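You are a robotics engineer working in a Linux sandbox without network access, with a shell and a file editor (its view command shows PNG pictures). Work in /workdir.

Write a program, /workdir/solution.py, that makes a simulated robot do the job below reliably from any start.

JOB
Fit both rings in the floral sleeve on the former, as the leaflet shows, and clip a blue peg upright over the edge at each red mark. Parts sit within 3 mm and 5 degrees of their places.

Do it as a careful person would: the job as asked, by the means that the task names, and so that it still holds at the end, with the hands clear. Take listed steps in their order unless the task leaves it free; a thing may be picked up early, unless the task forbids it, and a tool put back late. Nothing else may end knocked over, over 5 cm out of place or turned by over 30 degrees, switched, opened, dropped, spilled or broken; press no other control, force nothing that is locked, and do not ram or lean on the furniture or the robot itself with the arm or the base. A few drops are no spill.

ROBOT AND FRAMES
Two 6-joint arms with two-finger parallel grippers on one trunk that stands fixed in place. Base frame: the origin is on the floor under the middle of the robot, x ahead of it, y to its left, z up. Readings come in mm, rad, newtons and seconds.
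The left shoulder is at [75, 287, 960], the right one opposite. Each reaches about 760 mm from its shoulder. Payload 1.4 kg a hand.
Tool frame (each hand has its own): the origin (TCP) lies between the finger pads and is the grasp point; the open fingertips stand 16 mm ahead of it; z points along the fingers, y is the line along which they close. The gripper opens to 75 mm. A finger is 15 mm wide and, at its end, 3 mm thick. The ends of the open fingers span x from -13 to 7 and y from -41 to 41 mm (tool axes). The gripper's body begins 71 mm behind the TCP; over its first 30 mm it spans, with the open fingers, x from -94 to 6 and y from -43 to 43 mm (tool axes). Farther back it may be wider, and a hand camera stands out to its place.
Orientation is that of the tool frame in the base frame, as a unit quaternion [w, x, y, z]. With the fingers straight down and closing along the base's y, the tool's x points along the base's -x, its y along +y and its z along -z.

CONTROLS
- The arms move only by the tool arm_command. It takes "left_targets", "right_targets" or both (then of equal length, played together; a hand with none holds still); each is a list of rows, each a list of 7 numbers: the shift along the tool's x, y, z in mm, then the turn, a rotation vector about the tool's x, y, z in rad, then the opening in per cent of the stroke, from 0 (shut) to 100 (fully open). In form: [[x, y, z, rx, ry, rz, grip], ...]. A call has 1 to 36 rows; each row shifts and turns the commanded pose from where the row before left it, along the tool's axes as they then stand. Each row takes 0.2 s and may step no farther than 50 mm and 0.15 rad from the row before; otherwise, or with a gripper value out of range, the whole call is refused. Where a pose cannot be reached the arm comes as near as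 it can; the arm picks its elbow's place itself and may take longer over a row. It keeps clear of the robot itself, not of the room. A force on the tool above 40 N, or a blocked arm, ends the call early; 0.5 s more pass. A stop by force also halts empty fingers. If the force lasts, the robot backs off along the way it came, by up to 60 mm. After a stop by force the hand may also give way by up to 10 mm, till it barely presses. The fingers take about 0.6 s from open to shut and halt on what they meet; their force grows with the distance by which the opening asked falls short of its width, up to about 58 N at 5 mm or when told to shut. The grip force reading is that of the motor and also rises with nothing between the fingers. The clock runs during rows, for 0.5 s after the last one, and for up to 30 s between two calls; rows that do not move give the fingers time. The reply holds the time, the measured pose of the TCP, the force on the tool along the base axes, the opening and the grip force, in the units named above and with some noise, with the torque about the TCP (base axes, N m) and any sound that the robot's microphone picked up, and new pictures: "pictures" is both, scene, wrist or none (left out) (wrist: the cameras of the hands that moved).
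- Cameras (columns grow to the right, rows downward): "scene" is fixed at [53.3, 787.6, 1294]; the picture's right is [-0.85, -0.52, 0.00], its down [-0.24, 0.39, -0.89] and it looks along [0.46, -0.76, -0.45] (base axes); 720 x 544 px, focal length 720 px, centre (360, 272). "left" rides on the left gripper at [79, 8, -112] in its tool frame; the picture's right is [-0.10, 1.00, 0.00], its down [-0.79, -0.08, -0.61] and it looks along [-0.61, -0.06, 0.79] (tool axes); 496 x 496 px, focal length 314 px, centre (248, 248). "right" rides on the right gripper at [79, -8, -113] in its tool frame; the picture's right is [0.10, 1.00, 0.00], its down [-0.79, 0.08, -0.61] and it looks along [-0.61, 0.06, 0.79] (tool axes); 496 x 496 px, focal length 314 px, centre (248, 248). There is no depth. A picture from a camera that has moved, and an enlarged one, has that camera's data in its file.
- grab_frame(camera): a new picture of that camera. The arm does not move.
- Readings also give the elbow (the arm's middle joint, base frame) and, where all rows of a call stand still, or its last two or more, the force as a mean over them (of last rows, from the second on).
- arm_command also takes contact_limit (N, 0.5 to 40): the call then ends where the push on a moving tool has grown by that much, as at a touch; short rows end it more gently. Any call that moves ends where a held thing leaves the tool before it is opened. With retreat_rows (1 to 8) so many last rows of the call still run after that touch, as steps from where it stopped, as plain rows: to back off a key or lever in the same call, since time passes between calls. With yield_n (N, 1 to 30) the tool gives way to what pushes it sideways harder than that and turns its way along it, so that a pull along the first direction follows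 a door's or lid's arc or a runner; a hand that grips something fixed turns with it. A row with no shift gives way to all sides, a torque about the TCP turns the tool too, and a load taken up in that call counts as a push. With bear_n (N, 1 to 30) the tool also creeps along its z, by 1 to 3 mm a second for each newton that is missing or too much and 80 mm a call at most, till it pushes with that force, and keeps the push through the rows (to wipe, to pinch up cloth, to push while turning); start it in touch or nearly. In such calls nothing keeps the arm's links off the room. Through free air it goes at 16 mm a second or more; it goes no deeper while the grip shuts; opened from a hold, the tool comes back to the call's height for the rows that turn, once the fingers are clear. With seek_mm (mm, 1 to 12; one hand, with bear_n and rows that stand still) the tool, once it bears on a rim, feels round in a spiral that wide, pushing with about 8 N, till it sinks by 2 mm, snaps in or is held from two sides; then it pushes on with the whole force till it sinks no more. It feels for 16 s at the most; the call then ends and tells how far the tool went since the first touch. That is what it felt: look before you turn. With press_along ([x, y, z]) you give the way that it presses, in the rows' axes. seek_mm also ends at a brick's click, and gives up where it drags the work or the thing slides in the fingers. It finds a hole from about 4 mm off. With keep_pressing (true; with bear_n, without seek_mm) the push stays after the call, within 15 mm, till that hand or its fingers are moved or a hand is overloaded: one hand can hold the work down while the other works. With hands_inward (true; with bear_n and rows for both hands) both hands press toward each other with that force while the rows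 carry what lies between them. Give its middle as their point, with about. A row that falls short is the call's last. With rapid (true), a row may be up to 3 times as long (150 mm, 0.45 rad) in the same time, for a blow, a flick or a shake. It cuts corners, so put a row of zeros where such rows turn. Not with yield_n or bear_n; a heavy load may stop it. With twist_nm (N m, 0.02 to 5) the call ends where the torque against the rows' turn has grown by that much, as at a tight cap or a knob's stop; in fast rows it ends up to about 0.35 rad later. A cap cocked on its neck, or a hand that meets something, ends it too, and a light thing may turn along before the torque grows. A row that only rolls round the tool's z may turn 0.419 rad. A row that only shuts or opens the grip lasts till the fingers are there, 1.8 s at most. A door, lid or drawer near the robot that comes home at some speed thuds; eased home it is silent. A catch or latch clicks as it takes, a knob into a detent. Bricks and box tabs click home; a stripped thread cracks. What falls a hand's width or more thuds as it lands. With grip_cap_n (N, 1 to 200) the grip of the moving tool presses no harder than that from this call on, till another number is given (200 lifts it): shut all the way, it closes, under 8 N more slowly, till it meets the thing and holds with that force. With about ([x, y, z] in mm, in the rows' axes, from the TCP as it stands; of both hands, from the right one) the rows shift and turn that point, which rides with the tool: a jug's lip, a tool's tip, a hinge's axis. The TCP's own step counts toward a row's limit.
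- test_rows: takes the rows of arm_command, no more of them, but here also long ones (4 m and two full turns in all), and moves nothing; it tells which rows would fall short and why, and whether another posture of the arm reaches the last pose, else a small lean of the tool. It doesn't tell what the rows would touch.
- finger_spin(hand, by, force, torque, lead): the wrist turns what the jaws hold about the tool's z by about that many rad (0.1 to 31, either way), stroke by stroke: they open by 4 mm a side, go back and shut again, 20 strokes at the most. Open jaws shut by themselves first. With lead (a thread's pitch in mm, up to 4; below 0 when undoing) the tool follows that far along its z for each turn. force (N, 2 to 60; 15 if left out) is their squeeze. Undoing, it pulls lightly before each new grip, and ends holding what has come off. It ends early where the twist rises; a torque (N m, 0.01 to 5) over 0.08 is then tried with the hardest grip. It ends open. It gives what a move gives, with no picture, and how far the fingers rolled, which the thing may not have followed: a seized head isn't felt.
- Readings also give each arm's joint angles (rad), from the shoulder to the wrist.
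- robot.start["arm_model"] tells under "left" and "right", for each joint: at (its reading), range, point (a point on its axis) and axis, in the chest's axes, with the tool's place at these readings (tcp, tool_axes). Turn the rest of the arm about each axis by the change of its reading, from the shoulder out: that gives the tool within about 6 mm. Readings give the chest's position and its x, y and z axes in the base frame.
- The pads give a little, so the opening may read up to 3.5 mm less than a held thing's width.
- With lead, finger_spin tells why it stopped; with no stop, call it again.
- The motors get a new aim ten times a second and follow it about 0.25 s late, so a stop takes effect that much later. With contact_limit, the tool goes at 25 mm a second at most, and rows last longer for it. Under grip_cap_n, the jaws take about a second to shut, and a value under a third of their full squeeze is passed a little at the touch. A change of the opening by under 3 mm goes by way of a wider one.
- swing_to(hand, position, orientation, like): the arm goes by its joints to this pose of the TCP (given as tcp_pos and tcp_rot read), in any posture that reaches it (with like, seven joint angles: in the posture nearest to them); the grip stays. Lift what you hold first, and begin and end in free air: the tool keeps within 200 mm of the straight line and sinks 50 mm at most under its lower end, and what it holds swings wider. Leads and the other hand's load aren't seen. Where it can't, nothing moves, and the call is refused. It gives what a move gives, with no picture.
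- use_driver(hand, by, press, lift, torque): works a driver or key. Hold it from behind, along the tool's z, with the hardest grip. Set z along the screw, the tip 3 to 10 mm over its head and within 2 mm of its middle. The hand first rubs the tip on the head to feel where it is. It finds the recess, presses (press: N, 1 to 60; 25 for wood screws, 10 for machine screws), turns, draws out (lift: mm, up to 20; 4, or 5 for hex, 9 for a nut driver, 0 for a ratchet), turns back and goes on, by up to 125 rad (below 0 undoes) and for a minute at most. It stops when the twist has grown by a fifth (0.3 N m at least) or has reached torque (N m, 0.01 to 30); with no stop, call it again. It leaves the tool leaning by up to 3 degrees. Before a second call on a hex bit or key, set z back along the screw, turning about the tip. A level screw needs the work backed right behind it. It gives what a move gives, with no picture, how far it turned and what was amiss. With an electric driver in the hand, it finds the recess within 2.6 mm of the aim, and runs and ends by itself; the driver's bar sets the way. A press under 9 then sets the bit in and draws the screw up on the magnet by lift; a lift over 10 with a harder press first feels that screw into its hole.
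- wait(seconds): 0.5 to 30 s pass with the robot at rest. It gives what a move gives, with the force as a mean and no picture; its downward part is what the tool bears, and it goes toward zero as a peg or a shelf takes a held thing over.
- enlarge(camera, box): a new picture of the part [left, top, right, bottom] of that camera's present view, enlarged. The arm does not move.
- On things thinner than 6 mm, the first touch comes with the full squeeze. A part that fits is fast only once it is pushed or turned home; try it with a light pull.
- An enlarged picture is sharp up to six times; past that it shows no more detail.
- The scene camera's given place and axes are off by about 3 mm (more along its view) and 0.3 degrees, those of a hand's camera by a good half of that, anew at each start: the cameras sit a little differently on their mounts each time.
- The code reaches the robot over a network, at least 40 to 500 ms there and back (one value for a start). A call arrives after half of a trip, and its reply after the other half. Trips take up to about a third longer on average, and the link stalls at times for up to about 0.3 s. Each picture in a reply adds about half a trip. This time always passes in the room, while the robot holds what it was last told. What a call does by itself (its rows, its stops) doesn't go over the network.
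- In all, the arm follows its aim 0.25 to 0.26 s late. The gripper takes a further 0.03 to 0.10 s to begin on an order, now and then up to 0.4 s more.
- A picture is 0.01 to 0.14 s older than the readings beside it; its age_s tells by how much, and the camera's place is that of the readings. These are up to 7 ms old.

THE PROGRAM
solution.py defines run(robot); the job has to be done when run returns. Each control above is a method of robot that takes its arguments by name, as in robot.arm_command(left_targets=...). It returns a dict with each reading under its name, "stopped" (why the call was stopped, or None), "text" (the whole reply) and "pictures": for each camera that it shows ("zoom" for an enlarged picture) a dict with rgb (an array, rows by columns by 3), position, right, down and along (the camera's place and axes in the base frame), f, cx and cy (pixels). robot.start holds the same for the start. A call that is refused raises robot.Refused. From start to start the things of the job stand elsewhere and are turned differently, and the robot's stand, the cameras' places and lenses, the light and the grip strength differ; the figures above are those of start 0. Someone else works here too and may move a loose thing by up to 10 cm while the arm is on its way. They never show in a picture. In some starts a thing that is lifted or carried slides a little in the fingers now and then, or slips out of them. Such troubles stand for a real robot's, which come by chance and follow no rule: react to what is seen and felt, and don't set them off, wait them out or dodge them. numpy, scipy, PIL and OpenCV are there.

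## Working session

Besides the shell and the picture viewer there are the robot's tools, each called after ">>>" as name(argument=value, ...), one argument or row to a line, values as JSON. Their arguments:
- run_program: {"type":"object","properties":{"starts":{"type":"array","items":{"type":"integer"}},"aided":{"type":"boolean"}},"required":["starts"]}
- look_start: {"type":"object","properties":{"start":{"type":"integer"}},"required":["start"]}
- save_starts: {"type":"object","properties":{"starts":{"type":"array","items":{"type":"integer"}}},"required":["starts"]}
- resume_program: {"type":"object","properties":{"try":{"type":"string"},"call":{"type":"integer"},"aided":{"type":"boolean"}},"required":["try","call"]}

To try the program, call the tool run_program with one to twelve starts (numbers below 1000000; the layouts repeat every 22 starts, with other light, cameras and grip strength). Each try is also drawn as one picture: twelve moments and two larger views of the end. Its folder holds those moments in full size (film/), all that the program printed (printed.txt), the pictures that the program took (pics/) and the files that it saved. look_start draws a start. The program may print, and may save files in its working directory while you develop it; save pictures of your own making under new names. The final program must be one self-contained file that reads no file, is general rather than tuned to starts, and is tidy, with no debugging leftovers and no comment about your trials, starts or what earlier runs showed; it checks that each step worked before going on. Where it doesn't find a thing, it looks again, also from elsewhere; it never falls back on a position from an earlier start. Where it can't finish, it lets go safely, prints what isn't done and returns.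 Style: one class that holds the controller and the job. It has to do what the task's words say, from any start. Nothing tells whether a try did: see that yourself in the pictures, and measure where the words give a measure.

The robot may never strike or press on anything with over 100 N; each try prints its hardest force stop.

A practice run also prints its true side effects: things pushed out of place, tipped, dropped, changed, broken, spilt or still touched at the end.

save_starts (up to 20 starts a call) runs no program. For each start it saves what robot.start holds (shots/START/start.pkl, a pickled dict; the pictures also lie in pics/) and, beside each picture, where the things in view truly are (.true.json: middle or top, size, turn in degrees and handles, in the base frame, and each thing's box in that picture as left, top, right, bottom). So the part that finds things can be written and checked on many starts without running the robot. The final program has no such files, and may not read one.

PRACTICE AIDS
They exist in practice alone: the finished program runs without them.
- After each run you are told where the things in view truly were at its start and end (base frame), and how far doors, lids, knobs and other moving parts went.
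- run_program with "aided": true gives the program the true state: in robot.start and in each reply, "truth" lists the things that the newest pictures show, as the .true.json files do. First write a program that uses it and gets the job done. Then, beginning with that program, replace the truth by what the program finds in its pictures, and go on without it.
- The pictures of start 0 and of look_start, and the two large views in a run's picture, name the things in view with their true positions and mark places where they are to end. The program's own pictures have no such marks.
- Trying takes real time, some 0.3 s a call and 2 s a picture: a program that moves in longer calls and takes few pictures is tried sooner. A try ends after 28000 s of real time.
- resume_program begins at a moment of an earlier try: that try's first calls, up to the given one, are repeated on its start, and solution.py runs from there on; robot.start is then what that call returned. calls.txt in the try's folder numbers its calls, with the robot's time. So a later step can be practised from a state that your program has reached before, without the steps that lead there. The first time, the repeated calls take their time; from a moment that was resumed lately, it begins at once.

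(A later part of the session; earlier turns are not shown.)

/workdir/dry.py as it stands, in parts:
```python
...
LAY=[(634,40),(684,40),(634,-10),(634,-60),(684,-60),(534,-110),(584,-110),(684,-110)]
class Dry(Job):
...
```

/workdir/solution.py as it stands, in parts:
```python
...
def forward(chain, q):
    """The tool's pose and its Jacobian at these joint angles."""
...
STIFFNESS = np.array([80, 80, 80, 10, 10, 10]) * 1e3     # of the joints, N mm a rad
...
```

>>> run_program(
  starts=[14,12,6,10],
  aided=true,
)

```text
start 14: the program ran to its end; ended at 506 s after 407 calls; force stops 0; side effects: none; picture: runs/047_start14/film.png
truly, at the start (base frame, mm): plain ring middle [579.0, 235.0, 767.0], turned -90.0 degrees; floral sleeve middle [684.0, 80.0, 807.0], turned -90.0 degrees; spoked ring middle [679.0, -350.0, 773.0], turned -90.0 degrees; blue peg middle [512.0, -246.0, 806.0], turned 0.0 degrees; blue peg middle [512.0, -277.0, 806.0], turned 0.0 degrees; blue peg middle [512.0, -308.0, 806.0], turned 0.0 degrees; blue peg middle [512.0, -339.0, 806.0], turned 0.0 degrees; blue peg middle [512.0, -370.0, 806.0], turned 0.0 degrees; blue peg middle [512.0, -401.0, 806.0], turned 0.0 degrees; blue peg middle [512.0, -432.0, 806.0], turned 0.0 degrees; blue peg middle [512.0, -463.0, 806.0], turned 0.0 degrees; blue peg middle [512.0, -494.0, 806.0], turned 0.0 degrees; blue peg lever middle [504.0, -494.0, 803.0], turned to 9.7 degrees (shut 0.0, open 15.0); blue peg lever middle [504.0, -463.0, 803.0], turned to 9.7 degrees (shut 0.0, open 15.0); blue peg lever middle [504.0, -432.0, 803.0], turned to 9.7 degrees (shut 0.0, open 15.0); blue peg lever middle [504.0, -401.0, 803.0], turned to 9.7 degrees (shut 0.0,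 open 15.0)
truly, at the end (base frame, mm): floral sleeve middle [684.0, -110.0, 830.0], turned -13.0 degrees; spoked ring middle [685.0, -109.0, 888.0], turned 34.0 degrees; blue peg middle [512.0, -246.0, 807.0], turned 0.0 degrees; blue peg middle [512.0, -277.0, 807.0], turned 0.0 degrees; blue peg middle [512.0, -308.0, 807.0], turned 0.0 degrees; blue peg middle [423.0, -336.0, 743.0], turned 172.0 degrees; blue peg middle [665.0, -34.0, 905.0], turned -10.0 degrees; blue peg middle [718.0, -39.0, 906.0], turned 169.0 degrees; blue peg middle [755.0, -77.0, 905.0], turned -70.0 degrees; blue peg middle [760.0, -130.0, 904.0], turned -103.0 degrees; blue peg middle [729.0, -174.0, 907.0], turned -134.0 degrees; blue peg lever middle [504.0, -308.0, 804.0], turned to 9.3 degrees (shut 0.0, open 15.0); blue peg lever middle [504.0, -277.0, 804.0], turned to 9.3 degrees (shut 0.0, open 15.0); blue peg lever middle [504.0, -246.0, 804.0], turned to 9.3 degrees (shut 0.0, open 15.0); blue peg lever middle [667.0, -41.0, 902.0], turned to 11.7 degrees (shut 0.0, open 15.0); blue peg lever middle [715.0, -46.0, 903.0], turned to 10.3 degrees (shut 0.0, open 15.0)
truly, parts that move: blue peg lever turns from 0 (shut) to 15 (open) degrees: 9.7 at the start, 9.6 to 9.7 on the way, 9.6 at the end; blue peg lever turns from 0 (shut) to 15 (open) degrees: 9.7 at the start, 9.5 to 9.7 on the way, 9.5 at the end; blue peg lever turns from 0 (shut) to 15 (open) degrees: 9.7 at the start, 9.5 to 9.7 on the way, 9.5 at the end; blue peg lever turns from 0 (shut) to 15 (open) degrees: 9.7 at the start, 9.5 to 9.7 on the way, 9.5 at the end; blue peg lever turns from 0 (shut) to 15 (open) degrees: 9.7 at the start, 9.5 to 9.7 on the way, 9.5 at the end; blue peg lever turns from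 0 (shut) to 15 (open) degrees: 9.7 at the start, 9.5 to 9.7 on the way, 9.5 at the end; blue peg lever turns from 0 (shut) to 15 (open) degrees: 9.7 at the start, 9.5 to 9.7 on the way, 9.5 at the end; blue peg lever turns from 0 (shut) to 15 (open) degrees: 9.7 at the start, 9.5 to 9.7 on the way, 9.5 at the end
clip_peg: an arm was stopped: stopped in row 3 (left hand): the arm was blocked (hand on something outside); the commanded pose is now the measured one
clip_peg: an arm was stopped: stopped in row 3 (left hand): the arm was blocked (hand on something outside); the commanded pose is now the measured one
clip_peg: an arm was stopped: stopped in row 3 (left hand): the arm was blocked (hand on something outside); the commanded pose is now the measured one
clip_peg: an arm was stopped: stopped in row 3 (left hand): the arm was blocked (hand on something outside); the commanded pose is now the measured one
The job is given up.
Not done: mark 1 has no peg; mark 2 has no peg; mark 3 has no peg; mark 4 has no peg.

start 12: the program ran to its end; ended at 891 s after 699 calls; force stops 0; side effects: none; picture: runs/047_start12/film.png
truly, at the start (base frame, mm): plain ring middle [579.0, 385.0, 767.0], turned -90.0 degrees; floral sleeve middle [684.0, 230.0, 807.0], turned -90.0 degrees; spoked ring middle [679.0, -200.0, 773.0], turned -90.0 degrees; blue peg middle [512.0, -96.0, 806.0], turned 0.0 degrees; blue peg middle [512.0, -127.0, 806.0], turned 0.0 degrees; blue peg middle [512.0, -158.0, 806.0], turned 0.0 degrees; blue peg middle [512.0, -189.0, 806.0], turned 0.0 degrees; blue peg middle [512.0, -220.0, 806.0], turned 0.0 degrees; blue peg middle [512.0, -251.0, 806.0], turned 0.0 degrees; blue peg middle [512.0, -282.0, 806.0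], turned 0.0 degrees; blue peg middle [512.0, -313.0, 806.0], turned 0.0 degrees; blue peg middle [512.0, -344.0, 806.0], turned 0.0 degrees; blue peg lever middle [504.0, -96.0, 803.0], turned to 9.7 degrees (shut 0.0, open 15.0); blue peg lever middle [504.0, -344.0, 803.0], turned to 9.7 degrees (shut 0.0, open 15.0); blue peg lever middle [504.0, -127.0, 803.0], turned to 9.7 degrees (shut 0.0, open 15.0); blue peg lever middle [504.0, -313.0, 803.0], turned to 9.7 degrees (shut 0.0, open 15.0)
truly, at the end (base frame, mm): floral sleeve middle [685.0, 41.0, 830.0], turned -146.0 degrees; spoked ring middle [685.0, 41.0, 888.0], turned -91.0 degrees; blue peg middle [625.0, -10.0, 905.0], turned 4.0 degrees; blue peg middle [758.0, 14.0, 906.0], turned 21.0 degrees; blue peg middle [671.0, 118.0, 906.0], turned 153.0 degrees; blue peg middle [624.0, 91.0, 906.0], turned 54.0 degrees; blue peg middle [722.0, 109.0, 907.0], turned 79.0 degrees; blue peg middle [758.0, 67.0, 908.0], turned 15.0 degrees; blue peg middle [724.0, -27.0, 905.0], turned 13.0 degrees; blue peg middle [672.0, -36.0, 906.0], turned 148.0 degrees; blue peg middle [606.0, 40.0, 908.0], turned 79.0 degrees; blue peg lever middle [630.0, 86.0, 904.0], turned to 12.8 degrees (shut 0.0, open 15.0); blue peg lever middle [673.0, 110.0, 904.0], turned to 12.6 degrees (shut 0.0, open 15.0); blue peg lever middle [614.0, 40.0, 905.0], turned to 11.7 degrees (shut 0.0, open 15.0); blue peg lever middle [719.0, 102.0, 904.0], turned to 11.7 degrees (shut 0.0, open 15.0); blue peg lever middle [631.0, -5.0, 903.0], turned to 11.9 degrees (shut 0.0, open 15.0)
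truly, parts that move: blue peg lever turns from 0 (shut) to 15 (open) degrees: 9.7 at the start, 9.5 to 9.7 on the way, 9.5 at the end; blue peg lever turns from 0 (shut) to 15 (open) degrees: 9.7 at the start, 9.7 to 9.7 on the way, 9.7 at the end; blue peg lever turns from 0 (shut) to 15 (open) degrees: 9.7 at the start, 9.5 to 9.7 on the way, 9.5 at the end; blue peg lever turns from 0 (shut) to 15 (open) degrees: 9.7 at the start, 9.7 to 9.7 on the way, 9.7 at the end; blue peg lever turns from 0 (shut) to 15 (open) degrees: 9.7 at the start, 9.7 to 9.7 on the way, 9.7 at the end; blue peg lever turns from 0 (shut) to 15 (open) degrees: 9.7 at the start, 9.7 to 9.7 on the way, 9.7 at the end; blue peg lever turns from 0 (shut) to 15 (open) degrees: 9.7 at the start, 9.6 to 9.7 on the way, 9.6 at the end; blue peg lever turns from 0 (shut) to 15 (open) degrees: 9.7 at the start, 9.6 to 9.7 on the way, 9.6 at the end
fit_sleeve: the sleeve is not in its place
Not done: the peg at mark 5 sits amiss.

start 6: the program ran to its end; ended at 836 s after 596 calls; force stops 0; side effects: none; picture: runs/047_start6/film.png
truly, at the start (base frame, mm): plain ring middle [529.0, 285.0, 767.0], turned -90.0 degrees; floral sleeve middle [634.0, 130.0, 807.0], turned -90.0 degrees; spoked ring middle [629.0, -300.0, 773.0], turned -90.0 degrees; blue peg middle [462.0, -196.0, 806.0], turned 0.0 degrees; blue peg middle [462.0, -227.0, 806.0], turned 0.0 degrees; blue peg middle [462.0, -258.0, 806.0], turned 0.0 degrees; blue peg middle [462.0, -289.0, 806.0], turned 0.0 degrees; blue peg middle [462.0, -320.0, 806.0], turned 0.0 degrees; blue peg middle [462.0, -351.0, 806.0], turned 0.0 degrees; blue peg middle [462.0, -382.0, 806.0], turned 0.0 degrees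; blue peg middle [462.0, -413.0, 806.0], turned 0.0 degrees; blue peg middle [462.0, -444.0, 806.0], turned 0.0 degrees; blue peg lever middle [454.0, -444.0, 803.0], turned to 9.7 degrees (shut 0.0, open 15.0); blue peg lever middle [454.0, -413.0, 803.0], turned to 9.7 degrees (shut 0.0, open 15.0); blue peg lever middle [454.0, -382.0, 803.0], turned to 9.7 degrees (shut 0.0, open 15.0); blue peg lever middle [454.0, -351.0, 803.0], turned to 9.7 degrees (shut 0.0, open 15.0)
truly, at the end (base frame, mm): floral sleeve middle [633.0, -59.0, 831.0], turned -141.0 degrees; spoked ring middle [634.0, -59.0, 888.0], turned -91.0 degrees; blue peg middle [574.0, -8.0, 906.0], turned 59.0 degrees; blue peg middle [621.0, 18.0, 906.0], turned 149.0 degrees; blue peg middle [674.0, 8.0, 906.0], turned -40.0 degrees; blue peg middle [707.0, -33.0, 906.0], turned 129.0 degrees; blue peg middle [707.0, -86.0, 906.0], turned 81.0 degrees; blue peg middle [673.0, -126.0, 906.0], turned 28.0 degrees; blue peg middle [621.0, -136.0, 906.0], turned -30.0 degrees; blue peg middle [575.0, -110.0, 908.0], turned -76.0 degrees; blue peg middle [556.0, -59.0, 907.0], turned -114.0 degrees; blue peg lever middle [581.0, -13.0, 903.0], turned to 13.2 degrees (shut 0.0, open 15.0); blue peg lever middle [622.0, 10.0, 903.0], turned to 12.6 degrees (shut 0.0, open 15.0); blue peg lever middle [564.0, -59.0, 904.0], turned to 12.0 degrees (shut 0.0, open 15.0); blue peg lever middle [581.0, -105.0, 905.0], turned to 10.8 degrees (shut 0.0, open 15.0); blue peg lever middle [622.0, -128.0, 903.0], turned to 10.0 degrees (shut 0.0, open 15.0)
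truly, parts that move: blue peg lever turns from 0 (shut) to 15 (open) degrees: 9.7 at the start, 9.7 to 9.7 on the way, 9.7 at the end; blue peg lever turns from 0 (shut) to 15 (open) degrees: 9.7 at the start, 9.7 to 9.7 on the way, 9.7 at the end; blue peg lever turns from 0 (shut) to 15 (open) degrees: 9.7 at the start, 9.7 to 9.7 on the way, 9.7 at the end; blue peg lever turns from 0 (shut) to 15 (open) degrees: 9.7 at the start, 9.7 to 9.7 on the way, 9.7 at the end; blue peg lever turns from 0 (shut) to 15 (open) degrees: 9.7 at the start, 9.7 to 9.7 on the way, 9.7 at the end; blue peg lever turns from 0 (shut) to 15 (open) degrees: 9.7 at the start, 9.7 to 9.7 on the way, 9.7 at the end; blue peg lever turns from 0 (shut) to 15 (open) degrees: 9.7 at the start, 9.7 to 9.7 on the way, 9.7 at the end; blue peg lever turns from 0 (shut) to 15 (open) degrees: 9.7 at the start, 9.5 to 9.7 on the way, 9.5 at the end
fit_sleeve: the sleeve is not in its place
Not done: the peg at mark 7 sits amiss.

start 10: the program ran to its end; ended at 843 s after 560 calls; force stops 0; side effects: none; picture: runs/047_start10/film.png
truly, at the start (base frame, mm): plain ring middle [429.0, 235.0, 767.0], turned -90.0 degrees; floral sleeve middle [534.0, 80.0, 807.0], turned -90.0 degrees; spoked ring middle [529.0, -350.0, 773.0], turned -90.0 degrees; blue peg middle [362.0, -246.0, 806.0], turned 0.0 degrees; blue peg middle [362.0, -277.0, 806.0], turned 0.0 degrees; blue peg middle [362.0, -308.0, 806.0], turned 0.0 degrees; blue peg middle [362.0, -339.0, 806.0], turned 0.0 degrees; blue peg middle [362.0, -370.0, 806.0], turned 0.0 degrees; blue peg middle [362.0, -401.0, 806.0], turned 0.0 degrees; blue peg middle [362.0, -432.0, 806.0], turned 0.0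 degrees; blue peg middle [362.0, -463.0, 806.0], turned 0.0 degrees; blue peg middle [362.0, -494.0, 806.0], turned 0.0 degrees; blue peg lever middle [354.0, -494.0, 803.0], turned to 9.7 degrees (shut 0.0, open 15.0); blue peg lever middle [354.0, -463.0, 803.0], turned to 9.7 degrees (shut 0.0, open 15.0); blue peg lever middle [354.0, -432.0, 803.0], turned to 9.7 degrees (shut 0.0, open 15.0); blue peg lever middle [354.0, -401.0, 803.0], turned to 9.7 degrees (shut 0.0, open 15.0)
truly, at the end (base frame, mm): floral sleeve middle [535.0, -108.0, 830.0], turned -130.0 degrees; spoked ring middle [535.0, -109.0, 888.0], turned -90.0 degrees; blue peg middle [474.0, -59.0, 907.0], turned 55.0 degrees; blue peg middle [522.0, -32.0, 906.0], turned 127.0 degrees; blue peg middle [574.0, -42.0, 907.0], turned -1.0 degrees; blue peg middle [608.0, -83.0, 908.0], turned -32.0 degrees; blue peg middle [608.0, -135.0, 904.0], turned 55.0 degrees; blue peg middle [571.0, -177.0, 908.0], turned 24.0 degrees; blue peg middle [520.0, -185.0, 906.0], turned 152.0 degrees; blue peg middle [474.0, -159.0, 907.0], turned 117.0 degrees; blue peg middle [456.0, -108.0, 909.0], turned 84.0 degrees; blue peg lever middle [480.0, -64.0, 904.0], turned to 11.9 degrees (shut 0.0, open 15.0); blue peg lever middle [523.0, -39.0, 903.0], turned to 12.3 degrees (shut 0.0, open 15.0); blue peg lever middle [480.0, -154.0, 904.0], turned to 10.8 degrees (shut 0.0, open 15.0); blue peg lever middle [521.0, -178.0, 904.0], turned to 10.0 degrees (shut 0.0, open 15.0); blue peg lever middle [464.0, -108.0, 906.0], turned to 10.8 degrees (shut 0.0, open 15.0)
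truly, parts that move: blue peg lever turns from 0 (shut) to 15 (open) degrees: 9.7 at the start, 9.5 to 9.7 on the way, 9.5 at the end; blue peg lever turns from 0 (shut) to 15 (open) degrees: 9.7 at the start, 9.5 to 9.7 on the way, 9.5 at the end; blue peg lever turns from 0 (shut) to 15 (open) degrees: 9.7 at the start, 9.5 to 9.7 on the way, 9.5 at the end; blue peg lever turns from 0 (shut) to 15 (open) degrees: 9.7 at the start, 9.5 to 9.7 on the way, 9.5 at the end; blue peg lever turns from 0 (shut) to 15 (open) degrees: 9.7 at the start, 9.5 to 9.7 on the way, 9.5 at the end; blue peg lever turns from 0 (shut) to 15 (open) degrees: 9.7 at the start, 9.5 to 9.7 on the way, 9.5 at the end; blue peg lever turns from 0 (shut) to 15 (open) degrees: 9.7 at the start, 9.5 to 9.7 on the way, 9.5 at the end; blue peg lever turns from 0 (shut) to 15 (open) degrees: 9.7 at the start, 9.5 to 9.7 on the way, 9.5 at the end
Not done: the sleeve is not in its place; the peg at mark 5 sits amiss; the peg at mark 8 sits amiss; the peg at mark 2 sits amiss; the peg at mark 4 sits amiss.
```

```bash
cd /workdir && grep -n "## hold down" -A22 runs/047_start14/log.txt | head -36 | cut -c1-330; for s in 12 6 10; do echo == $s; grep "#####\|## hold\|TRUE\|held moved\|bearing\|peg placed\|RISE" runs/047_start$s/log.txt | awk '/clip_peg right 0/{f=1} f' | awk '/TRUE/{l=$0;next} {if(l!="")print l; l=""; print}' | cut -c1-150 | sed 's/ring \[[^]]*\]//' > /tmp/o$s.txt; wc -l /tmp/o$s.txt; done; cat /tmp/o10.txt
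```

```text
406:[307 t380] ## hold down
407-[310 t384]   L114l sc0.66 [-0.2  1.   0.3][-0.2 -0.2 -0. ] sleeve:103/0.83 8:19/0.95 7:10/1.00 6:44/0.70 5:35/0.80 4:56/0.91
408-[310 t384]   L114l sc0.64 [-0.1 -0.   0.6][ 0.  -0.  -0.2] load:56/0.89
409-[310 t384] press place left -61.2 26.57 72.77 4.61
410-[310 t384]    settled 0 [ 1.9  1.5 -1.4] [-0.   0.2  0.2]
411-[311 t384] TRUE sleeve [684.0, -110.0, 830.0] ring [ 685. -109.  888.] 0:+21.5 4:+0.5 5:-2.5 6:-1.5 7:+0.5 8:-1.5
412-[311 t387] LEVERS 5:11.1 6:10.3 7:10.4 8:11.9 | reach_over_edge go follow play
413-[311 t387]    settled 0 [ 0.1 -1.9 -3.5] [-0.3 -0.3  0. ]
414-[312 t387] TRUE sleeve [684.0, -110.0, 830.0] ring [ 685. -109.  888.] 0:+21.5 4:+0.5 5:-2.5 6:-1.5 7:-0.5 8:-1.5
415-[312 t388] LEVERS 5:11.3 6:10.2 7:10.1 8:11.7 | hold_down _press_on press_on bear_down
416-[312 t388] bearing left 3 3 [-0.6  1.7 -1.4] F [1.1, -0.4, 2.6]
417-[313 t388] TRUE sleeve [684.0, -110.0, 830.0] ring [ 685. -109.  888.] 0:+20.5 4:+0.5 5:-2.5 6:-0.5 7:+0.5 8:-1.5
418-[313 t390] LEVERS 5:11.2 6:10.3 7:10.3 8:11.8 | hold_down _press_on press_on bear_down
419-[313 t390] STOP time_s: 390.1
420-left_tcp_pos: [691.8, -32.1, 903.3]
421-left_tcp_rot: [0.603, 0.392, 0.609, -0.335]
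422-left_contact_force: [0.0, -0.6, -0.1]
423-left_ft_torque: [-0.02, -0.03, 0.01]
424-left_grip_width: 0.0
425-left_finger_force: 42.2
426-left_joint angles: [0.33, 1.253, 0.0, 0.89, -0.508, 0.824, -0.108]
427-left_elbow: [315.6, 212.1, 1043.7]
428-right_tcp_pos: [626.8, -73.2, 953.5]
--
465:[333 t409] ## hold down
466-[336 t414]   L120l sc0.65 [-0.  -0.2  0.1][-0.   0.1 -0.1] sleeve:102/0.81 8:19/0.95 7:10/1.00 6:44/0.66 5:34/0.79 4:55/0.89
467-[336 t414]   L120l sc0.62 [ 0.4 -0.2  0.6][ 0.1 -0.1 -0.2] load:57/0.86
468-[336 t414] press place left -61.12 27.11 73.38 4.89
469-[337 t415]    settled 1 [-0.4  0.1 -1.2] [-0.2  0.1 -0.1]
470-[338 t417] LEVERS 5:11.2 6:10.3 7:10.3 8:11.8 | reach_over_edge go follow play
471-[338 t417]    settled 0 [-0.1 -0.9 -2.4] [-0.4 -0.3 -0.1]
472-[339 t417] TRUE sleeve [684.0, -110.0, 830.0] ring [ 685. -109.  888.] 0:+22.5 4:+0.5 5:-2.5 6:-1.5 7:-0.5 8:-1.5
473-[339 t418] LEVERS 5:11.3 6:10.1 7:10.0 8:11.7 | hold_down _press_on press_on bear_down
474-[339 t418] bearing left 3 3 [ 0.4  1.5 -1.5] F [2.7, -0.7, 1.9]
475-[340 t418] TRUE sleeve [684.0, -110.0, 830.0] ring [ 685. -109.  888.] 0:+22.5 4:+0.5 5:-2.5 6:-0.5 7:+0.5 8:-1.5
476-[340 t420] LEVERS 5:11.2 6:10.2 7:10.3 8:11.8 | hold_down _press_on press_on bear_down
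== 12
97 /tmp/o12.txt
== 6
80 /tmp/o6.txt
== 10
89 /tmp/o10.txt
[324 t454] ##### clip_peg right 0
[335 t473] TRUE sleeve [534.0, -109.0, 830.0]  0:+22.5 4:+1.5 5:-0.5 6:+0.5 7:+1.5 8:-2.5
[338 t477] ## hold down
[339 t477] TRUE sleeve [534.0, -109.0, 830.0]  0:+21.5 4:+1.5 5:-0.5 6:+0.5 7:+1.5 8:-2.5
[344 t488] bearing left 3 3 [-0.1  1.  -1. ] F [-0.6, 0.2, 3.2]
[345 t488] TRUE sleeve [534.0, -109.0, 830.0]  0:+21.5 4:+1.5 5:-0.5 6:+0.5 7:+1.5 8:-3.5
[345 t489] bearing left 10 10 [ 0.2  1.5 -3.4] F [0.1, 0.0, 7.9]
[346 t489] TRUE sleeve [534.0, -109.0, 830.0]  0:+20.5 4:+1.5 5:-0.5 6:+0.5 7:+1.5 8:-3.5
[347 t491] held moved [ 0.21  0.12 -0.6 ] [-0.8   0.15 -0.58]
[350 t494] TRUE sleeve [535.0, -109.0, 830.0]  0:+0.5 4:+0.5 5:-0.5 6:+0.5 7:+1.5 8:-2.5
[350 t496] bearing left 6.5 -1.0 [0.8 0.7 0.7] F [-0.7, 0.4, -0.8]
[356 t504] RISE -0.12 0.77
[356 t504] peg placed 0 [ 0.39 -0.45  0.75] [-1.02  0.38  2.21] 86 0.95
[356 t504] ##### turn_former right 1 3.49
[363 t514] TRUE sleeve [532.0, -108.0, 830.0]  3:+1.5 4:-0.5 5:+0.5 6:+2.5 7:-2.5 8:+0.5
[366 t519] ##### clip_peg right 1
[380 t541] TRUE sleeve [532.0, -108.0, 830.0]  0:+0.5 1:+22.5 4:+1.5 5:-0.5 6:+0.5 7:+2.5 8:-2.5
[383 t543] ## hold down
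[389 t553] TRUE sleeve [532.0, -108.0, 830.0]  0:+0.5 1:+23.5 4:+1.5 5:-0.5 6:+0.5 7:+1.5 8:-2.5
[389 t554] bearing left 3 3 [ 0.3  2.4 -1.5] F [0.2, 0.5, 2.4]
[390 t554] TRUE sleeve [532.0, -109.0, 830.0]  0:+0.5 1:+23.5 4:+2.5 5:+0.5 6:+1.5 7:+1.5 8:-2.5
[390 t556] bearing left 10 10 [-0.   2.3 -4. ] F [0.4, 1.1, 8.7]
[391 t556] TRUE sleeve [532.0, -109.0, 830.0]  0:+0.5 1:+23.5 4:+2.5 5:+0.5 6:+1.5 7:+1.5 8:-3.5
[392 t557] held moved [-0.18  0.47 -0.03] [-0.41 -0.13  0.11]
[395 t561] TRUE sleeve [532.0, -108.0, 830.0]  0:+0.5 1:+0.5 4:+1.5 5:-0.5 6:+0.5 7:+2.5 8:-2.5
[395 t563] bearing left 6.5 -1.0 [1.5 1.4 1.2] F [-2.3, 1.5, -0.3]
[401 t571] RISE -0.01 1.41
[401 t571] peg placed 1 [1.37 0.5  0.38] [-1.73  0.76  2.55] 85 0.85
[401 t571] ##### turn_former right 1 2.79
[410 t583] TRUE sleeve [532.0, -109.0, 830.0]  0:+0.5 3:+1.5 4:+0.5 5:+1.5 6:+2.5 7:-2.5 8:+1.5
[413 t588] ##### turn_former left 1 2.09
[421 t603] TRUE sleeve [534.0, -108.0, 831.0]  0:+0.5 3:+2.5 4:+0.5 5:+1.5 6:+2.5 7:-1.5 8:+1.5
[424 t608] ##### clip_peg right 2
[446 t644] TRUE sleeve [534.0, -108.0, 831.0]  0:+1.5 1:+1.5 2:-0.5 4:+2.5 5:+0.5 6:+1.5 7:+2.5 8:-1.5
[451 t650] RISE 2.38 0.67
[451 t650] peg placed 2 [ 1.42 -0.18 -1.57] [-0.41  1.86  0.34] 82 0.62
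[451 t650] ##### clip_peg right 3
[466 t673] TRUE sleeve [534.0, -108.0, 831.0]  0:+1.5 1:+1.5 2:-0.5 3:+24.5 4:+2.5 5:+0.5 6:+1.5 7:+2.5 8:-1.5
[468 t674] ## hold down
[474 t683] TRUE sleeve [534.0, -109.0, 831.0]  0:+1.5 1:+0.5 2:-1.5 3:+24.5 4:+3.5 5:+2.5 6:+2.5 7:+3.5 8:-1.5
[474 t685] bearing left 3 3 [-0.9  1.9 -2.4] F [-2.1, -0.1, 2.6]
[475 t685] TRUE sleeve [534.0, -109.0, 831.0]  0:+1.5 1:+0.5 2:-1.5 3:+24.5 4:+3.5 5:+2.5 6:+3.5 7:+3.5 8:-1.5
[475 t686] bearing left 10 10 [-0.8  2.2 -4.8] F [-1.5, 0.8, 9.1]
[476 t686] TRUE sleeve [534.0, -109.0, 831.0]  0:+1.5 1:+0.5 2:-1.5 3:+24.5 4:+3.5 5:+2.5 6:+3.5 7:+4.5 8:-1.5
[477 t688] held moved [-0.2   0.13 -0.22] [-0.36 -0.03  0.05]
[480 t691] TRUE sleeve [534.0, -109.0, 831.0]  0:+1.5 1:+0.5 2:-0.5 3:+1.5 4:+3.5 5:+1.5 6:+2.5 7:+3.5 8:-1.5
[480 t693] bearing left 6.5 -1.0 [1.5 1.5 1.5] F [2.2, -0.6, -0.9]
[486 t701] RISE 2.1 0.78
[486 t701] peg placed 3 [0.89 1.48 0.61] [-1.71 -0.1   2.5 ] 72 0.9
[486 t701] ##### press_home 0.9
[486 t701] RISE 2.1 0.78
[486 t701] ##### press sleeve
[496 t718] TRUE sleeve [534.0, -108.0, 831.0]  0:+1.5 1:+1.5 2:-0.5 3:+1.5 4:+3.5 5:+1.5 6:+1.5 7:+2.5 8:-1.5
[496 t720] bearing left 3 3 [-0.8  0.9 -1.7] F [0.1, 0.6, 3.5]
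[496 t720] bearing right 3 3 [-1.7 -1.6  0.5] F [-1.2, -0.3, 2.9]
[497 t720] TRUE sleeve [535.0, -108.0, 830.0]  0:+2.5 1:+1.5 2:-0.5 3:+1.5 4:+2.5 5:+0.5 6:+0.5 7:+2.5 8:-1.5
[497 t725] bearing left 17.0 -1 [0.3 0.2 0.4] F [-0.8, -0.1, -0.5]
[497 t725] bearing right 17.0 -1 [-0.9 -1.6  2. ] F [-1.3, 0.8, 0.3]
[504 t736] RISE 1.98 0.53
[504 t736] ##### press sleeve
[515 t756] bearing left 3 3 [-0.6  1.5 -1. ] F [-0.6, 0.6, 3.0]
[515 t756] bearing right 3 3 [-2.8 -2.4 -3.5] F [-2.3, -0.9, 2.8]
[516 t761] bearing left 17.0 -1 [0.3 0.5 1.9] F [0.9, -0.1, -1.0]
[516 t761] bearing right 17.0 -1 [-0.8 -2.3 -1. ] F [-0.9, 0.5, -1.0]
[523 t772] RISE 1.73 0.64
[523 t772] ##### press sleeve
[532 t790] bearing left 3 3 [-0.9  1.4 -2. ] F [-1.2, 0.1, 3.9]
[532 t790] bearing right 3 3 [-1.3 -1.8 -1.5] F [-0.3, -1.1, 1.8]
[533 t790] TRUE sleeve [535.0, -108.0, 830.0]  0:+2.5 1:+1.5 2:-0.5 3:+1.5 4:+2.5 5:+1.5 6:+0.5 7:+2.5 8:-1.5
[533 t794] bearing left 17.0 -1 [0.9 0.6 3.2] F [-0.6, 1.4, 0.2]
[533 t794] bearing right 17.0 -1 [-0.5 -1.6  1. ] F [-0.6, 0.1, -1.0]
[540 t806] RISE 1.82 0.33
[540 t806] ##### press sleeve
[550 t823] TRUE sleeve [535.0, -108.0, 830.0]  0:+2.5 1:+1.5 2:-0.5 3:+1.5 4:+2.5 5:+0.5 6:+0.5 7:+2.5 8:-1.5
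[550 t824] bearing left 3 3 [-1.1  1.4 -2.4] F [-1.0, 0.3, 3.4]
[550 t824] bearing right 3 3 [-0.8 -2.1 -0.3] F [-0.1, -0.9, 1.8]
[551 t824] TRUE sleeve [535.0, -108.0, 830.0]  0:+2.5 1:+1.5 2:+0.5 3:+1.5 4:+3.5 5:+1.5 6:+0.5 7:+2.5 8:-1.5
[551 t829] bearing left 17.0 -1 [-0.3 -0.2  1.9] F [-0.2, 0.3, -0.8]
[551 t829] bearing right 17.0 -1 [ 0.3 -1.9  2.1] F [1.4, -0.3, -0.5]
[558 t841] RISE -2.95 0.46
[560 t841] peg placed 4 [ 0.15 -0.19  4.84] [-2.05  0.03  1.13] 55 0.84
[560 t841] peg placed 5 [ 0.36 -0.23  2.96] [-1.61  0.01  2.85] 51 0.84
[560 t841] peg placed 6 [-0.2  -0.71  2.47] [-0.74 -0.57 -0.49] 51 0.9
[560 t841] peg placed 7 [-0.8  -2.08  4.47] [ 1.24 -0.23 -0.89] 68 0.71
[560 t841] peg placed 8 [-0.34  0.46 -0.31] [ 1.63 -0.42 -4.68] 49 0.98
[560 t841] peg placed 0 [ 0.62 -0.37  2.85] [-0.37 -1.36  2.4 ] 43 0.88
[560 t841] peg placed 1 [1.23 0.15 2.8 ] [-1.6  -0.91  1.17] 83 0.94
[560 t841] peg placed 2 [ 1.92 -0.14  1.78] [ 0.46  0.17 -0.51] 41 0.85
[560 t841] peg placed 3 [1.23 1.91 2.68] [-0.88  0.48  0.08] 28 0.93
```

```bash
cd /workdir && sed -n 428,445p runs/047_start14/log.txt | cut -c1-250; grep -n "^31[23]" runs/047_start14/calls.txt | cut -c1-400; awk '$1==312||$1==313' runs/047_start14/sends.txt; grep -h "^344\|^345" runs/047_start10/calls.txt | cut -c1-400; grep -l "blocked" runs/0[34]*/log.txt; cat > /tmp/b.py <<'EOF'
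import glob,numpy as np,re
np.set_printoptions(precision=2,suppress=True,linewidth=200)
for f in sorted(glob.glob('/workdir/runs/04[2-9]*/sends.txt')):
    a=np.loadtxt(f); stops={int(m) for m in re.findall(r'\[(\d+) t\d+\] STOP',open(f.replace('sends','log')).read())}
    for r in a:
        if int(r[0]) in stops or (np.abs(r[4:10]-r[10:16]).max()>0.15 and '047' in f): print(f[14:-10],int(r[0]),int(r[1]),int(r[2]),'STOP' if int(r[0]) in stops else '    ',r[10:16],r[4:10]-r[10:16])
EOF
python3 /tmp/b.py | tail -32
```

```text
right_tcp_pos: [626.8, -73.2, 953.5]
right_tcp_rot: [0.392, -0.427, 0.796, 0.176]
right_contact_force: [0.5, 0.1, -0.9]
right_ft_torque: [-0.01, -0.01, 0.0]
right_grip_width: 6.7
right_finger_force: 55.1
right_joint angles: [0.286, 0.859, 0.0, 0.901, 0.599, 1.098, -0.499]
right_elbow: [272.2, -237.6, 1130.5]
left joints allow a turn about the tool's z of: [1.92, -1.047]
chest position: [0.1, 0.0, 960.1]
chest axes: [[1.0, 0.0, 0.0], [0.0, 1.0, 0.0], [0.0, 0.0, 1.0]]
stops so far: 1
stopped in row 3 (left hand): the arm was blocked (hand on something outside); the commanded pose is now the measured one
[314 t391] TROUBLE an arm was stopped: stopped in row 3 (left hand): the arm was blocked (hand on something outside); the commanded pose is now the measured one
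[315 t393] LEVERS 4:11.1 6:10.3 7:10.3 8:11.8 | lift_off go follow play
[317 t396] TRUE sleeve [684.0, -110.0, 830.0] ring [ 685. -109.  888.] 0:+29.5 4:+0.5 5:-2.5 6:-0.5 7:+0.5 8:-1.5
[318 t397] TRUE sleeve [684.0, -110.0, 830.0] ring [ 685. -109.  888.] 0:+55.5 4:+0.5 5:-2.5 6:-0.5 7:+0.5 8:-1.5
[319 t398] TRUE sleeve [684.0, -110.0, 830.0] ring [ 685. -109.  888.] 0:+25.5 4:+0.5 5:-2.5 6:-0.5 7:+0.5 8:-1.5
312:312 388.3 s arm_command
313:313 390.1 s arm_command
312 0 5 388.3 0.33163 1.28266 0.90079 -0.42996 0.83057 -0.10778 0.33157 1.25467 0.8878 -0.48027 0.82591 -0.10612 1.1 -0.4 2.6 -0.02 -0.01 0.0
313 0 3 390.1 0.33163 1.3426 0.93875 -0.2932 0.83682 -0.10616 0.32967 1.2537 0.89034 -0.50786 0.82391 -0.10836 0.0 -0.6 -0.1 -0.02 -0.03 0.01
344 488.1 s arm_command
345 489.4 s arm_command
runs/043_start0/log.txt
runs/043_start1/log.txt
runs/043_start13/log.txt
runs/043_start2/log.txt
runs/043_start3/log.txt
runs/043_start9/log.txt
runs/044_start1/log.txt
runs/044_start13/log.txt
runs/044_start3/log.txt
runs/046_start10/log.txt
runs/047_start14/log.txt
043_start0 441 0 16 STOP [ 0.3   0.7   2.03 -1.09  1.38 -0.1 ] [0.   0.09 0.06 0.31 0.01 0.01]
043_start0 441 1 16 STOP [ 0.19  1.03  1.38 -0.88  0.51 -0.01] [-0.    0.1   0.05  0.22 -0.    0.  ]
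043_start1 516 0 16 STOP [ 0.44  0.88  1.66 -0.95  1.47  0.01] [ 0.    0.07  0.04  0.19 -0.    0.  ]
043_start1 516 1 16 STOP [ 0.04  1.25  0.85 -0.4   0.35 -0.23] [0.   0.07 0.02 0.12 0.02 0.01]
043_start13 442 0 16 STOP [ 0.5   0.81  1.94 -0.86  1.52 -0.02] [ 0.    0.07  0.06  0.2  -0.    0.01]
043_start13 442 1 16 STOP [ 0.02  1.02  1.39 -0.73  0.37 -0.09] [-0.    0.12  0.08  0.24  0.04  0.01]
043_start2 489 0 16 STOP [ 0.38  0.68  1.96 -1.19  1.45  0.06] [ 0.01  0.08  0.05  0.31 -0.01  0.  ]
043_start2 489 1 16 STOP [ 0.11  1.06  1.31 -0.71  0.48 -0.05] [-0.    0.06  0.03  0.12  0.01 -0.  ]
043_start3 433 0 16 STOP [ 0.67  0.63  2.1  -1.26  1.55  0.02] [-0.    0.09  0.06  0.31  0.01  0.  ]
043_start3 433 1 16 STOP [-0.1   0.73  1.93 -0.87  0.24 -0.21] [0.   0.05 0.03 0.07 0.02 0.01]
043_start9 431 0 4 STOP [ 0.55  0.76  1.83 -1.05  1.49 -0.09] [ 0.02  0.05  0.03  0.18 -0.04  0.01]
043_start9 431 1 4 STOP [-0.08  0.86  1.6  -0.6   0.3  -0.26] [-0.    0.02  0.01  0.01  0.01  0.01]
044_start1 465 0 36 STOP [ 0.38  0.91  1.63 -0.93  1.19 -0.03] [-0.    0.02 -0.02  0.12  0.    0.01]
044_start1 465 1 36 STOP [ 0.04  1.15  1.1  -0.63  0.48 -0.15] [ 0.    0.04 -0.01  0.08  0.    0.02]
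044_start13 502 0 36 STOP [ 0.41  0.78  1.89 -1.09  1.17 -0.08] [ 0.    0.01 -0.01  0.11  0.    0.01]
044_start13 502 1 36 STOP [ 0.    1.06  1.3  -0.65  0.24 -0.16] [ 0.    0.02 -0.    0.06  0.02  0.01]
044_start3 442 0 36 STOP [ 0.59  0.68  2.15 -1.24  1.31 -0.  ] [-0.    0.02 -0.01  0.12  0.    0.01]
044_start3 442 1 36 STOP [-0.08  0.73  2.   -1.02  0.26 -0.15] [0.   0.01 0.01 0.05 0.02 0.01]
046_start10 627 0 1 STOP [ 0.74  0.46  2.1  -0.88  1.66  0.01] [-0.    0.06  0.04  0.2  -0.   -0.  ]
047_start12 617 1 3      [ 0.26  0.94  1.53 -0.83  0.78 -0.09] [ 0.    0.07  0.05  0.17  0.01 -0.  ]
047_start14 313 0 3 STOP [ 0.33  1.25  0.89 -0.51  0.82 -0.11] [0.   0.09 0.05 0.21 0.01 0.  ]
047_start14 340 0 3 STOP [ 0.33  1.25  0.89 -0.51  0.83 -0.11] [0.   0.09 0.06 0.21 0.01 0.  ]
047_start14 362 0 3 STOP [ 0.33  1.25  0.89 -0.5   0.83 -0.11] [0.   0.09 0.05 0.2  0.01 0.  ]
047_start14 384 0 3 STOP [ 0.33  1.25  0.88 -0.48  0.83 -0.11] [0.   0.09 0.06 0.19 0.01 0.  ]
```

```bash
cd /workdir && cat > /tmp/b.py <<'EOF'
import sys; sys.path.insert(0,'/workdir')
from dry import *
import glob,re
np.set_printoptions(precision=2,suppress=True,linewidth=200)
j=Dry(LAY[0]); seen=set()
for f in sorted(glob.glob('/workdir/runs/04[2-9]*/sends.txt')):
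    a=np.loadtxt(f); log=open(f.replace('sends','log')).read()
    ev=[(int(c),h,'F'+m) for c,h,m in re.findall(r'\[(\d+) t\d+\] bearing (\w+) ([\d.]+)',log) if float(m)>7]
    ev+=[(int(c),h,'STOP row '+r) for c,r,h in re.findall(r'\[(\d+) t\d+\] STOP time.*?stopped in row (\d+) \((\w+) hand',log,re.S)]
    for c,h,w in sorted(ev):
        r=a[(a[:,0]==c)&(a[:,1]==(h=='right'))]
        if not len(r): continue
        r=r[0]; q=r[10:16]; J=forward(j.arms[h].chain,q)[1]; key=(f,h,w,int(r[2]))
        if key in seen: continue
        seen.add(key); prev=a[a[:,0]<c][-1,3]
        print(f[14:-10],c,h[0],int(r[2]),w,'lever',J[2,1:4].round(),'mm/N %.1f'%((J[2]**2/STIFFNESS).sum()),'dt %.1f'%(r[3]-prev))
EOF
python3 /tmp/b.py; grep -h "ramp\|bear_down(" runs/043_start0/solution.py runs/044_start1/solution.py
```

```text
043_start0 441 l 16 STOP row 16 lever [-558. -388. -234.] mm/N 11.3 dt 4.6
043_start1 516 l 16 STOP row 16 lever [-630. -426. -238.] mm/N 12.9 dt 4.3
043_start13 442 r 16 STOP row 16 lever [-566. -341. -133.] mm/N 7.2 dt 4.2
043_start2 489 l 16 STOP row 16 lever [-578. -412. -242.] mm/N 12.2 dt 4.4
043_start3 433 l 16 STOP row 16 lever [-552. -397. -243.] mm/N 11.7 dt 4.3
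043_start9 431 l 4 STOP row 4 lever [-604. -422. -242.] mm/N 12.6 dt 2.2
044_start1 465 l 36 STOP row 10 lever [-623. -415. -227.] mm/N 12.1 dt 2.5
044_start13 502 l 36 STOP row 11 lever [-578. -393. -228.] mm/N 11.3 dt 2.7
044_start3 442 l 36 STOP row 11 lever [-532. -366. -234.] mm/N 10.7 dt 2.6
045_start11 510 l 36 F17.0 lever [-588. -389. -207.] mm/N 10.5 dt 7.8
045_start11 510 r 36 F17.0 lever [-662. -412. -178.] mm/N 10.8 dt 7.8
045_start2 516 l 36 F17.0 lever [-558. -379. -214.] mm/N 10.3 dt 8.0
045_start2 516 r 36 F17.0 lever [-587. -340. -102.] mm/N 7.0 dt 8.0
045_start3 459 l 36 F17.0 lever [-530. -367. -230.] mm/N 10.5 dt 7.8
045_start3 459 r 36 F17.0 lever [-447. -276. -113.] mm/N 4.9 dt 7.8
045_start4 372 l 36 F17.0 lever [-588. -395. -226.] mm/N 11.4 dt 8.1
045_start4 372 r 36 F17.0 lever [-573. -339.  -99.] mm/N 7.2 dt 8.1
045_start4 554 l 36 F14.45 lever [-587. -398. -218.] mm/N 11.0 dt 8.0
045_start4 554 r 36 F14.45 lever [-565. -329.  -99.] mm/N 6.6 dt 8.0
045_start9 475 l 36 F17.0 lever [-587. -396. -221.] mm/N 11.2 dt 8.1
045_start9 475 r 36 F17.0 lever [-512. -304. -110.] mm/N 5.9 dt 8.1
046_start10 328 l 20 F17.0 lever [-536. -374. -228.] mm/N 10.5 dt 4.7
046_start10 328 r 20 F17.0 lever [-445. -285. -114.] mm/N 5.0 dt 4.7
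046_start10 626 l 1 F7.5 lever [-533. -414. -231.] mm/N 11.0 dt 0.9
046_start10 627 l 1 STOP row 1 lever [-535. -417. -233.] mm/N 11.2 dt 1.5
046_start12 541 l 20 F17.0 lever [-585. -385. -194.] mm/N 9.9 dt 4.8
046_start12 541 r 20 F17.0 lever [-645. -403. -165.] mm/N 10.0 dt 4.8
046_start6 315 l 20 F17.0 lever [-586. -396. -220.] mm/N 11.1 dt 4.8
046_start6 315 r 20 F17.0 lever [-558. -342. -128.] mm/N 7.1 dt 4.8
047_start10 300 l 20 F17.0 lever [-530. -361. -208.] mm/N 9.5 dt 4.7
047_start10 300 r 20 F17.0 lever [-445. -287. -131.] mm/N 5.3 dt 4.7
047_start10 345 l 3 F10 lever [-552. -330. -115.] mm/N 6.8 dt 1.3
047_start12 443 l 3 F10 lever [-620. -371. -135.] mm/N 8.4 dt 1.5
047_start12 617 r 3 F10 lever [-604. -390. -190.] mm/N 10.1 dt 1.2
047_start12 690 l 20 F17.0 lever [-578. -362. -157.] mm/N 8.3 dt 4.6
047_start12 690 r 20 F17.0 lever [-647. -402. -164.] mm/N 10.0 dt 4.6
047_start14 313 l 3 STOP row 3 lever [-685. -434. -196.] mm/N 12.1 dt 1.8
047_start6 369 l 20 F17.0 lever [-579. -376. -189.] mm/N 9.5 dt 4.9
047_start6 369 r 20 F17.0 lever [-558. -343. -132.] mm/N 7.2 dt 4.9
047_start6 400 l 3 F10 lever [-611. -363. -125.] mm/N 8.0 dt 1.3
```

```bash
cd /workdir && sed -n 186,204p runs/047_start10/log.txt | cut -c1-200; cat > pz.py <<'EOF'
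import glob,re,sys,numpy as np
np.set_printoptions(precision=2,suppress=True,linewidth=200)
num=lambda s:[float(x) for x in re.findall(r'-?\d+\.?\d*',s)]
rows=[]
for f in sorted(glob.glob(f'/workdir/runs/{sys.argv[1]}/log.txt')):
    true={}; sunk=None; mark=None; n=0; ns=0; tz=np.nan; wait=False; rise=0
    for l in open(f):
        b=l.split('] ',1)[-1]
        if b.startswith('TRUE'):
            true={int(k):float(z) for k,z in re.findall(r'(\d):([+-][\d.]+)',b)}; sz=num(b)[2] if 'None' not in b else np.nan
        elif '##### clip_peg' in b: mark=int(b.split()[-1]); hand=b.split()[-2]; n+=1; ns=0
        elif '#####' in b and 'press' not in b: mark=None
        elif b.startswith('SUNK') and mark is not None: sunk=num(b)[:3]; tz=true.get(mark,np.nan); ns+=1; rise0=rise
        elif b.startswith('RISE'): rise=num(b)[0]
        elif b.startswith('peg placed') and mark is not None and sunk:
            v=num(b); rows.append([int(re.search(r'(\d+)_',f[14:])[1]),int(re.search(r'start(\d+)',f)[1]),n,ns,sunk[2],tz,true.get(mark,np.nan),v[3],rise0,rise,sz-829,v[1],v[2],*v[4:7]]); sunk=None
r=np.array(rows); r=r[np.isfinite(r).all(1)&(abs(r[:,6])<6)&(r[:,9]<3.5)]
tgt0=0.4*r[:,8]-.25*(11-r[:,2])+.2; tgt=0.4*r[:,9]-.25*(10-r[:,2])
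def st(n,x): print(f'{n:34s} mean {x.mean():5.2f} sd {x.std():.2f}  max {abs(x).max():.1f}')
print(len(r),'sinks per peg',r[:,3].mean())
st('sunk z by readings',r[:,4]); st('true held - (target+sunk)',r[:,5]-tgt0-r[:,4]); st('true after - true held',r[:,6]-r[:,5]); st('true after - (target+sunk)',r[:,6]-tgt0-r[:,4])
st('true after - vision after',r[:,6]-r[:,7]-tgt); st('rise est - true',r[:,9]-r[:,10])
for k,nm in enumerate(('radial','tang','lean side','lean out','twist')): st(nm,r[:,11+k])
for run in sorted({(a,b) for a,b in r[:,:2]}):
    m=(r[:,:2]==run).all(1); print(np.array(run,int),'true-(tgt+sunk)',(r[:,6]-tgt0-r[:,4])[m].round(1),'true-vis',(r[:,6]-r[:,7]-tgt)[m].round(1))
EOF
python3 pz.py '04[57]*'
```

```text
[185 t247] placed sleeve [-0.98  0.15 -0.05] 0.79 109 0.82
[185 t247] peg placed 5 [-0.12 -0.14 -1.13] [-0.64 -0.35  2.65] 90 0.89
[185 t247] ##### clip_peg right 6
[185 t247] fetch right 6 36.0 -85.0
[188 t255]   L59r sc0.76 [ 0.7 -0.1  0.3][-0.  -0.1 -0. ] board:87/0.91 6:46/0.98
[192 t259]    settled 3 [-0.2 -0.2  0.1] [ 0.1 -0.2  0.1]
[193 t259] HEARD thud lift_peg rise follow play send
[193 t261] grip 6.0 60.4
[194 t261] TRUE sleeve [535.0, -109.0, 829.0] ring [ 535. -109.  888.] 4:-2.5 5:-2.5 6:+28.5
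[194 t267] LEVERS 4:10.0 5:10.2 | bring_peg travel follow play
[195 t267] TRUE sleeve [535.0, -109.0, 829.0] ring [ 535. -109.  888.] 4:-2.5 5:-2.5 6:+27.5
[196 t268]   L60r sc0.74 [-1.4 -1.4  0. ][-0.1  0.  -0.2] board:186/0.99 former:192/0.85 sleeve:126/0.94 spoked:236/0.97 8:58/0.76 7:47/0.85
[196 t268]   L60r sc0.67 [ 0.4  0.4 -0.1][ 0.7  0.4 -0. ] load:67/0.82
[197 t268]   L61l sc0.72 [ 0.1  0.2 -0. ][ 0.  -0.   0.1] board:135/0.99 former:153/0.83 sleeve:205/0.94 spoked:322/0.87 8:66/0.88 7:57/0.81
[197 t268]   L61l sc0.81 [-0.4 -0.2  0.1][-0.6  0.5 -0.5] load:49/1.00
[198 t268] TRUE sleeve [535.0, -109.0, 829.0] ring [ 535. -109.  888.] 4:-2.5 5:-2.5 6:+19.5
[199 t270] TRUE sleeve [535.0, -109.0, 829.0] ring [ 535. -109.  888.] 4:-2.5 5:-2.5 6:+18.5
[200 t271] TRUE sleeve [535.0, -109.0, 829.0] ring [ 535. -109.  888.] 4:-2.5 5:-2.5 6:+20.5
[200 t272]    settled 2 [ 0.  -0.5  0.7] [-0.2 -0.   0. ]
116 sinks per peg 1.6379310344827587
sunk z by readings                 mean -0.07 sd 0.89  max 2.0
true held - (target+sunk)          mean -0.16 sd 0.87  max 4.2
true after - true held             mean  0.03 sd 0.44  max 3.0
true after - (target+sunk)         mean -0.13 sd 0.96  max 4.2
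true after - vision after          mean  0.13 sd 0.89  max 5.2
rise est - true                    mean  0.17 sd 0.55  max 1.6
radial                             mean  0.34 sd 0.56  max 2.0
tang                               mean  0.61 sd 0.92  max 2.7
lean side                          mean -0.08 sd 0.82  max 3.8
lean out                           mean  0.12 sd 0.73  max 2.9
twist                              mean  1.05 sd 1.56  max 4.2
[45  2] true-(tgt+sunk) [ 0.4 -0.   1.1 -0.2 -0.7  0.3  0.1 -3.2 -4.2 -0.7 -0.5 -0.8 -0.5 -1.1 -0.6] true-vis [ 0.4  0.6  0.4  0.   0.5  0.2 -0.4 -1.1 -1.1 -0.7 -0.7 -0.7 -1.  -0.7 -1.1]
[45  3] true-(tgt+sunk) [ 1.1  0.6  0.5  0.7  0.5  0.5 -1.   0.6 -0.7  1.1 -1.  -0.6 -1.3 -0.9  0.5  0.4 -1.3 -0.7 -0.7] true-vis [ 1.   0.4  0.8  0.8  1.   0.8  0.6  0.3  0.2  0.   0.2 -0.7 -0.9 -0.8  5.2 -3.8 -0.6 -0.1 -0.5]
[45  4] true-(tgt+sunk) [ 0.8 -0.1 -0.   0.6  0.4  0.6  0.  -0.5 -1.  -1.7] true-vis [ 0.   1.3 -0.1 -0.5  1.2  0.5 -0.1 -1.2  0.2 -0.4]
[45  9] true-(tgt+sunk) [ 0.9  0.7  0.1  0.4 -0.3 -0.4 -0.9 -0.6  0.1 -0.8  0.  -0.4 -1. ] true-vis [ 0.6  0.8  0.   0.6  0.4 -0.1 -0.4 -0.5 -0.8 -1.  -0.1 -0.4 -1.2]
[45 11] true-(tgt+sunk) [-0.3 -0.7 -0.2  0.1 -0.8  0.3 -0.4 -1.   1.8 -0.6 -1.2 -0.2 -3.1 -0.8 -1.3] true-vis [-0.   0.3 -0.2  0.6 -0.1  0.9  0.5  0.  -0.2 -0.1 -0.2 -1.8 -0.8 -0.7 -0.6]
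[45 14] true-(tgt+sunk) [ 0.7  1.2  0.2  1.   1.3 -0. ] true-vis [ 0.9  0.9  0.1  0.6  0.7 -0.2]
[47  6] true-(tgt+sunk) [ 0.3  0.7 -0.3  0.4  0.9  0.2 -0.9 -1.   0.5 -0.4  0.4] true-vis [ 0.   1.7 -0.5  0.3  0.9  0.4 -0.1  0.4  0.5  0.5  0.9]
[47 10] true-(tgt+sunk) [ 0.5 -0.5 -0.7 -0.2 -0.6  4.1 -1.1 -1.1  0.4  0.9  0.1] true-vis [ 1.1  0.7 -0.1  0.3  0.6  1.4 -1.2  0.8  0.9  0.6  0.3]
[47 12] true-(tgt+sunk) [-0.1  0.4 -0.4 -0.6  0.3 -0.3  0.7 -0.3  0.1  0.6 -0.1] true-vis [ 0.4  0.6  0.4 -0.1  0.8  0.6  0.5  0.4  0.3  1.2 -0.2]
[47 14] true-(tgt+sunk) [ 0.1 -0.3  0.7  0.2  0.6] true-vis [ 0.6  0.4  0.3  0.4 -0.1]
```

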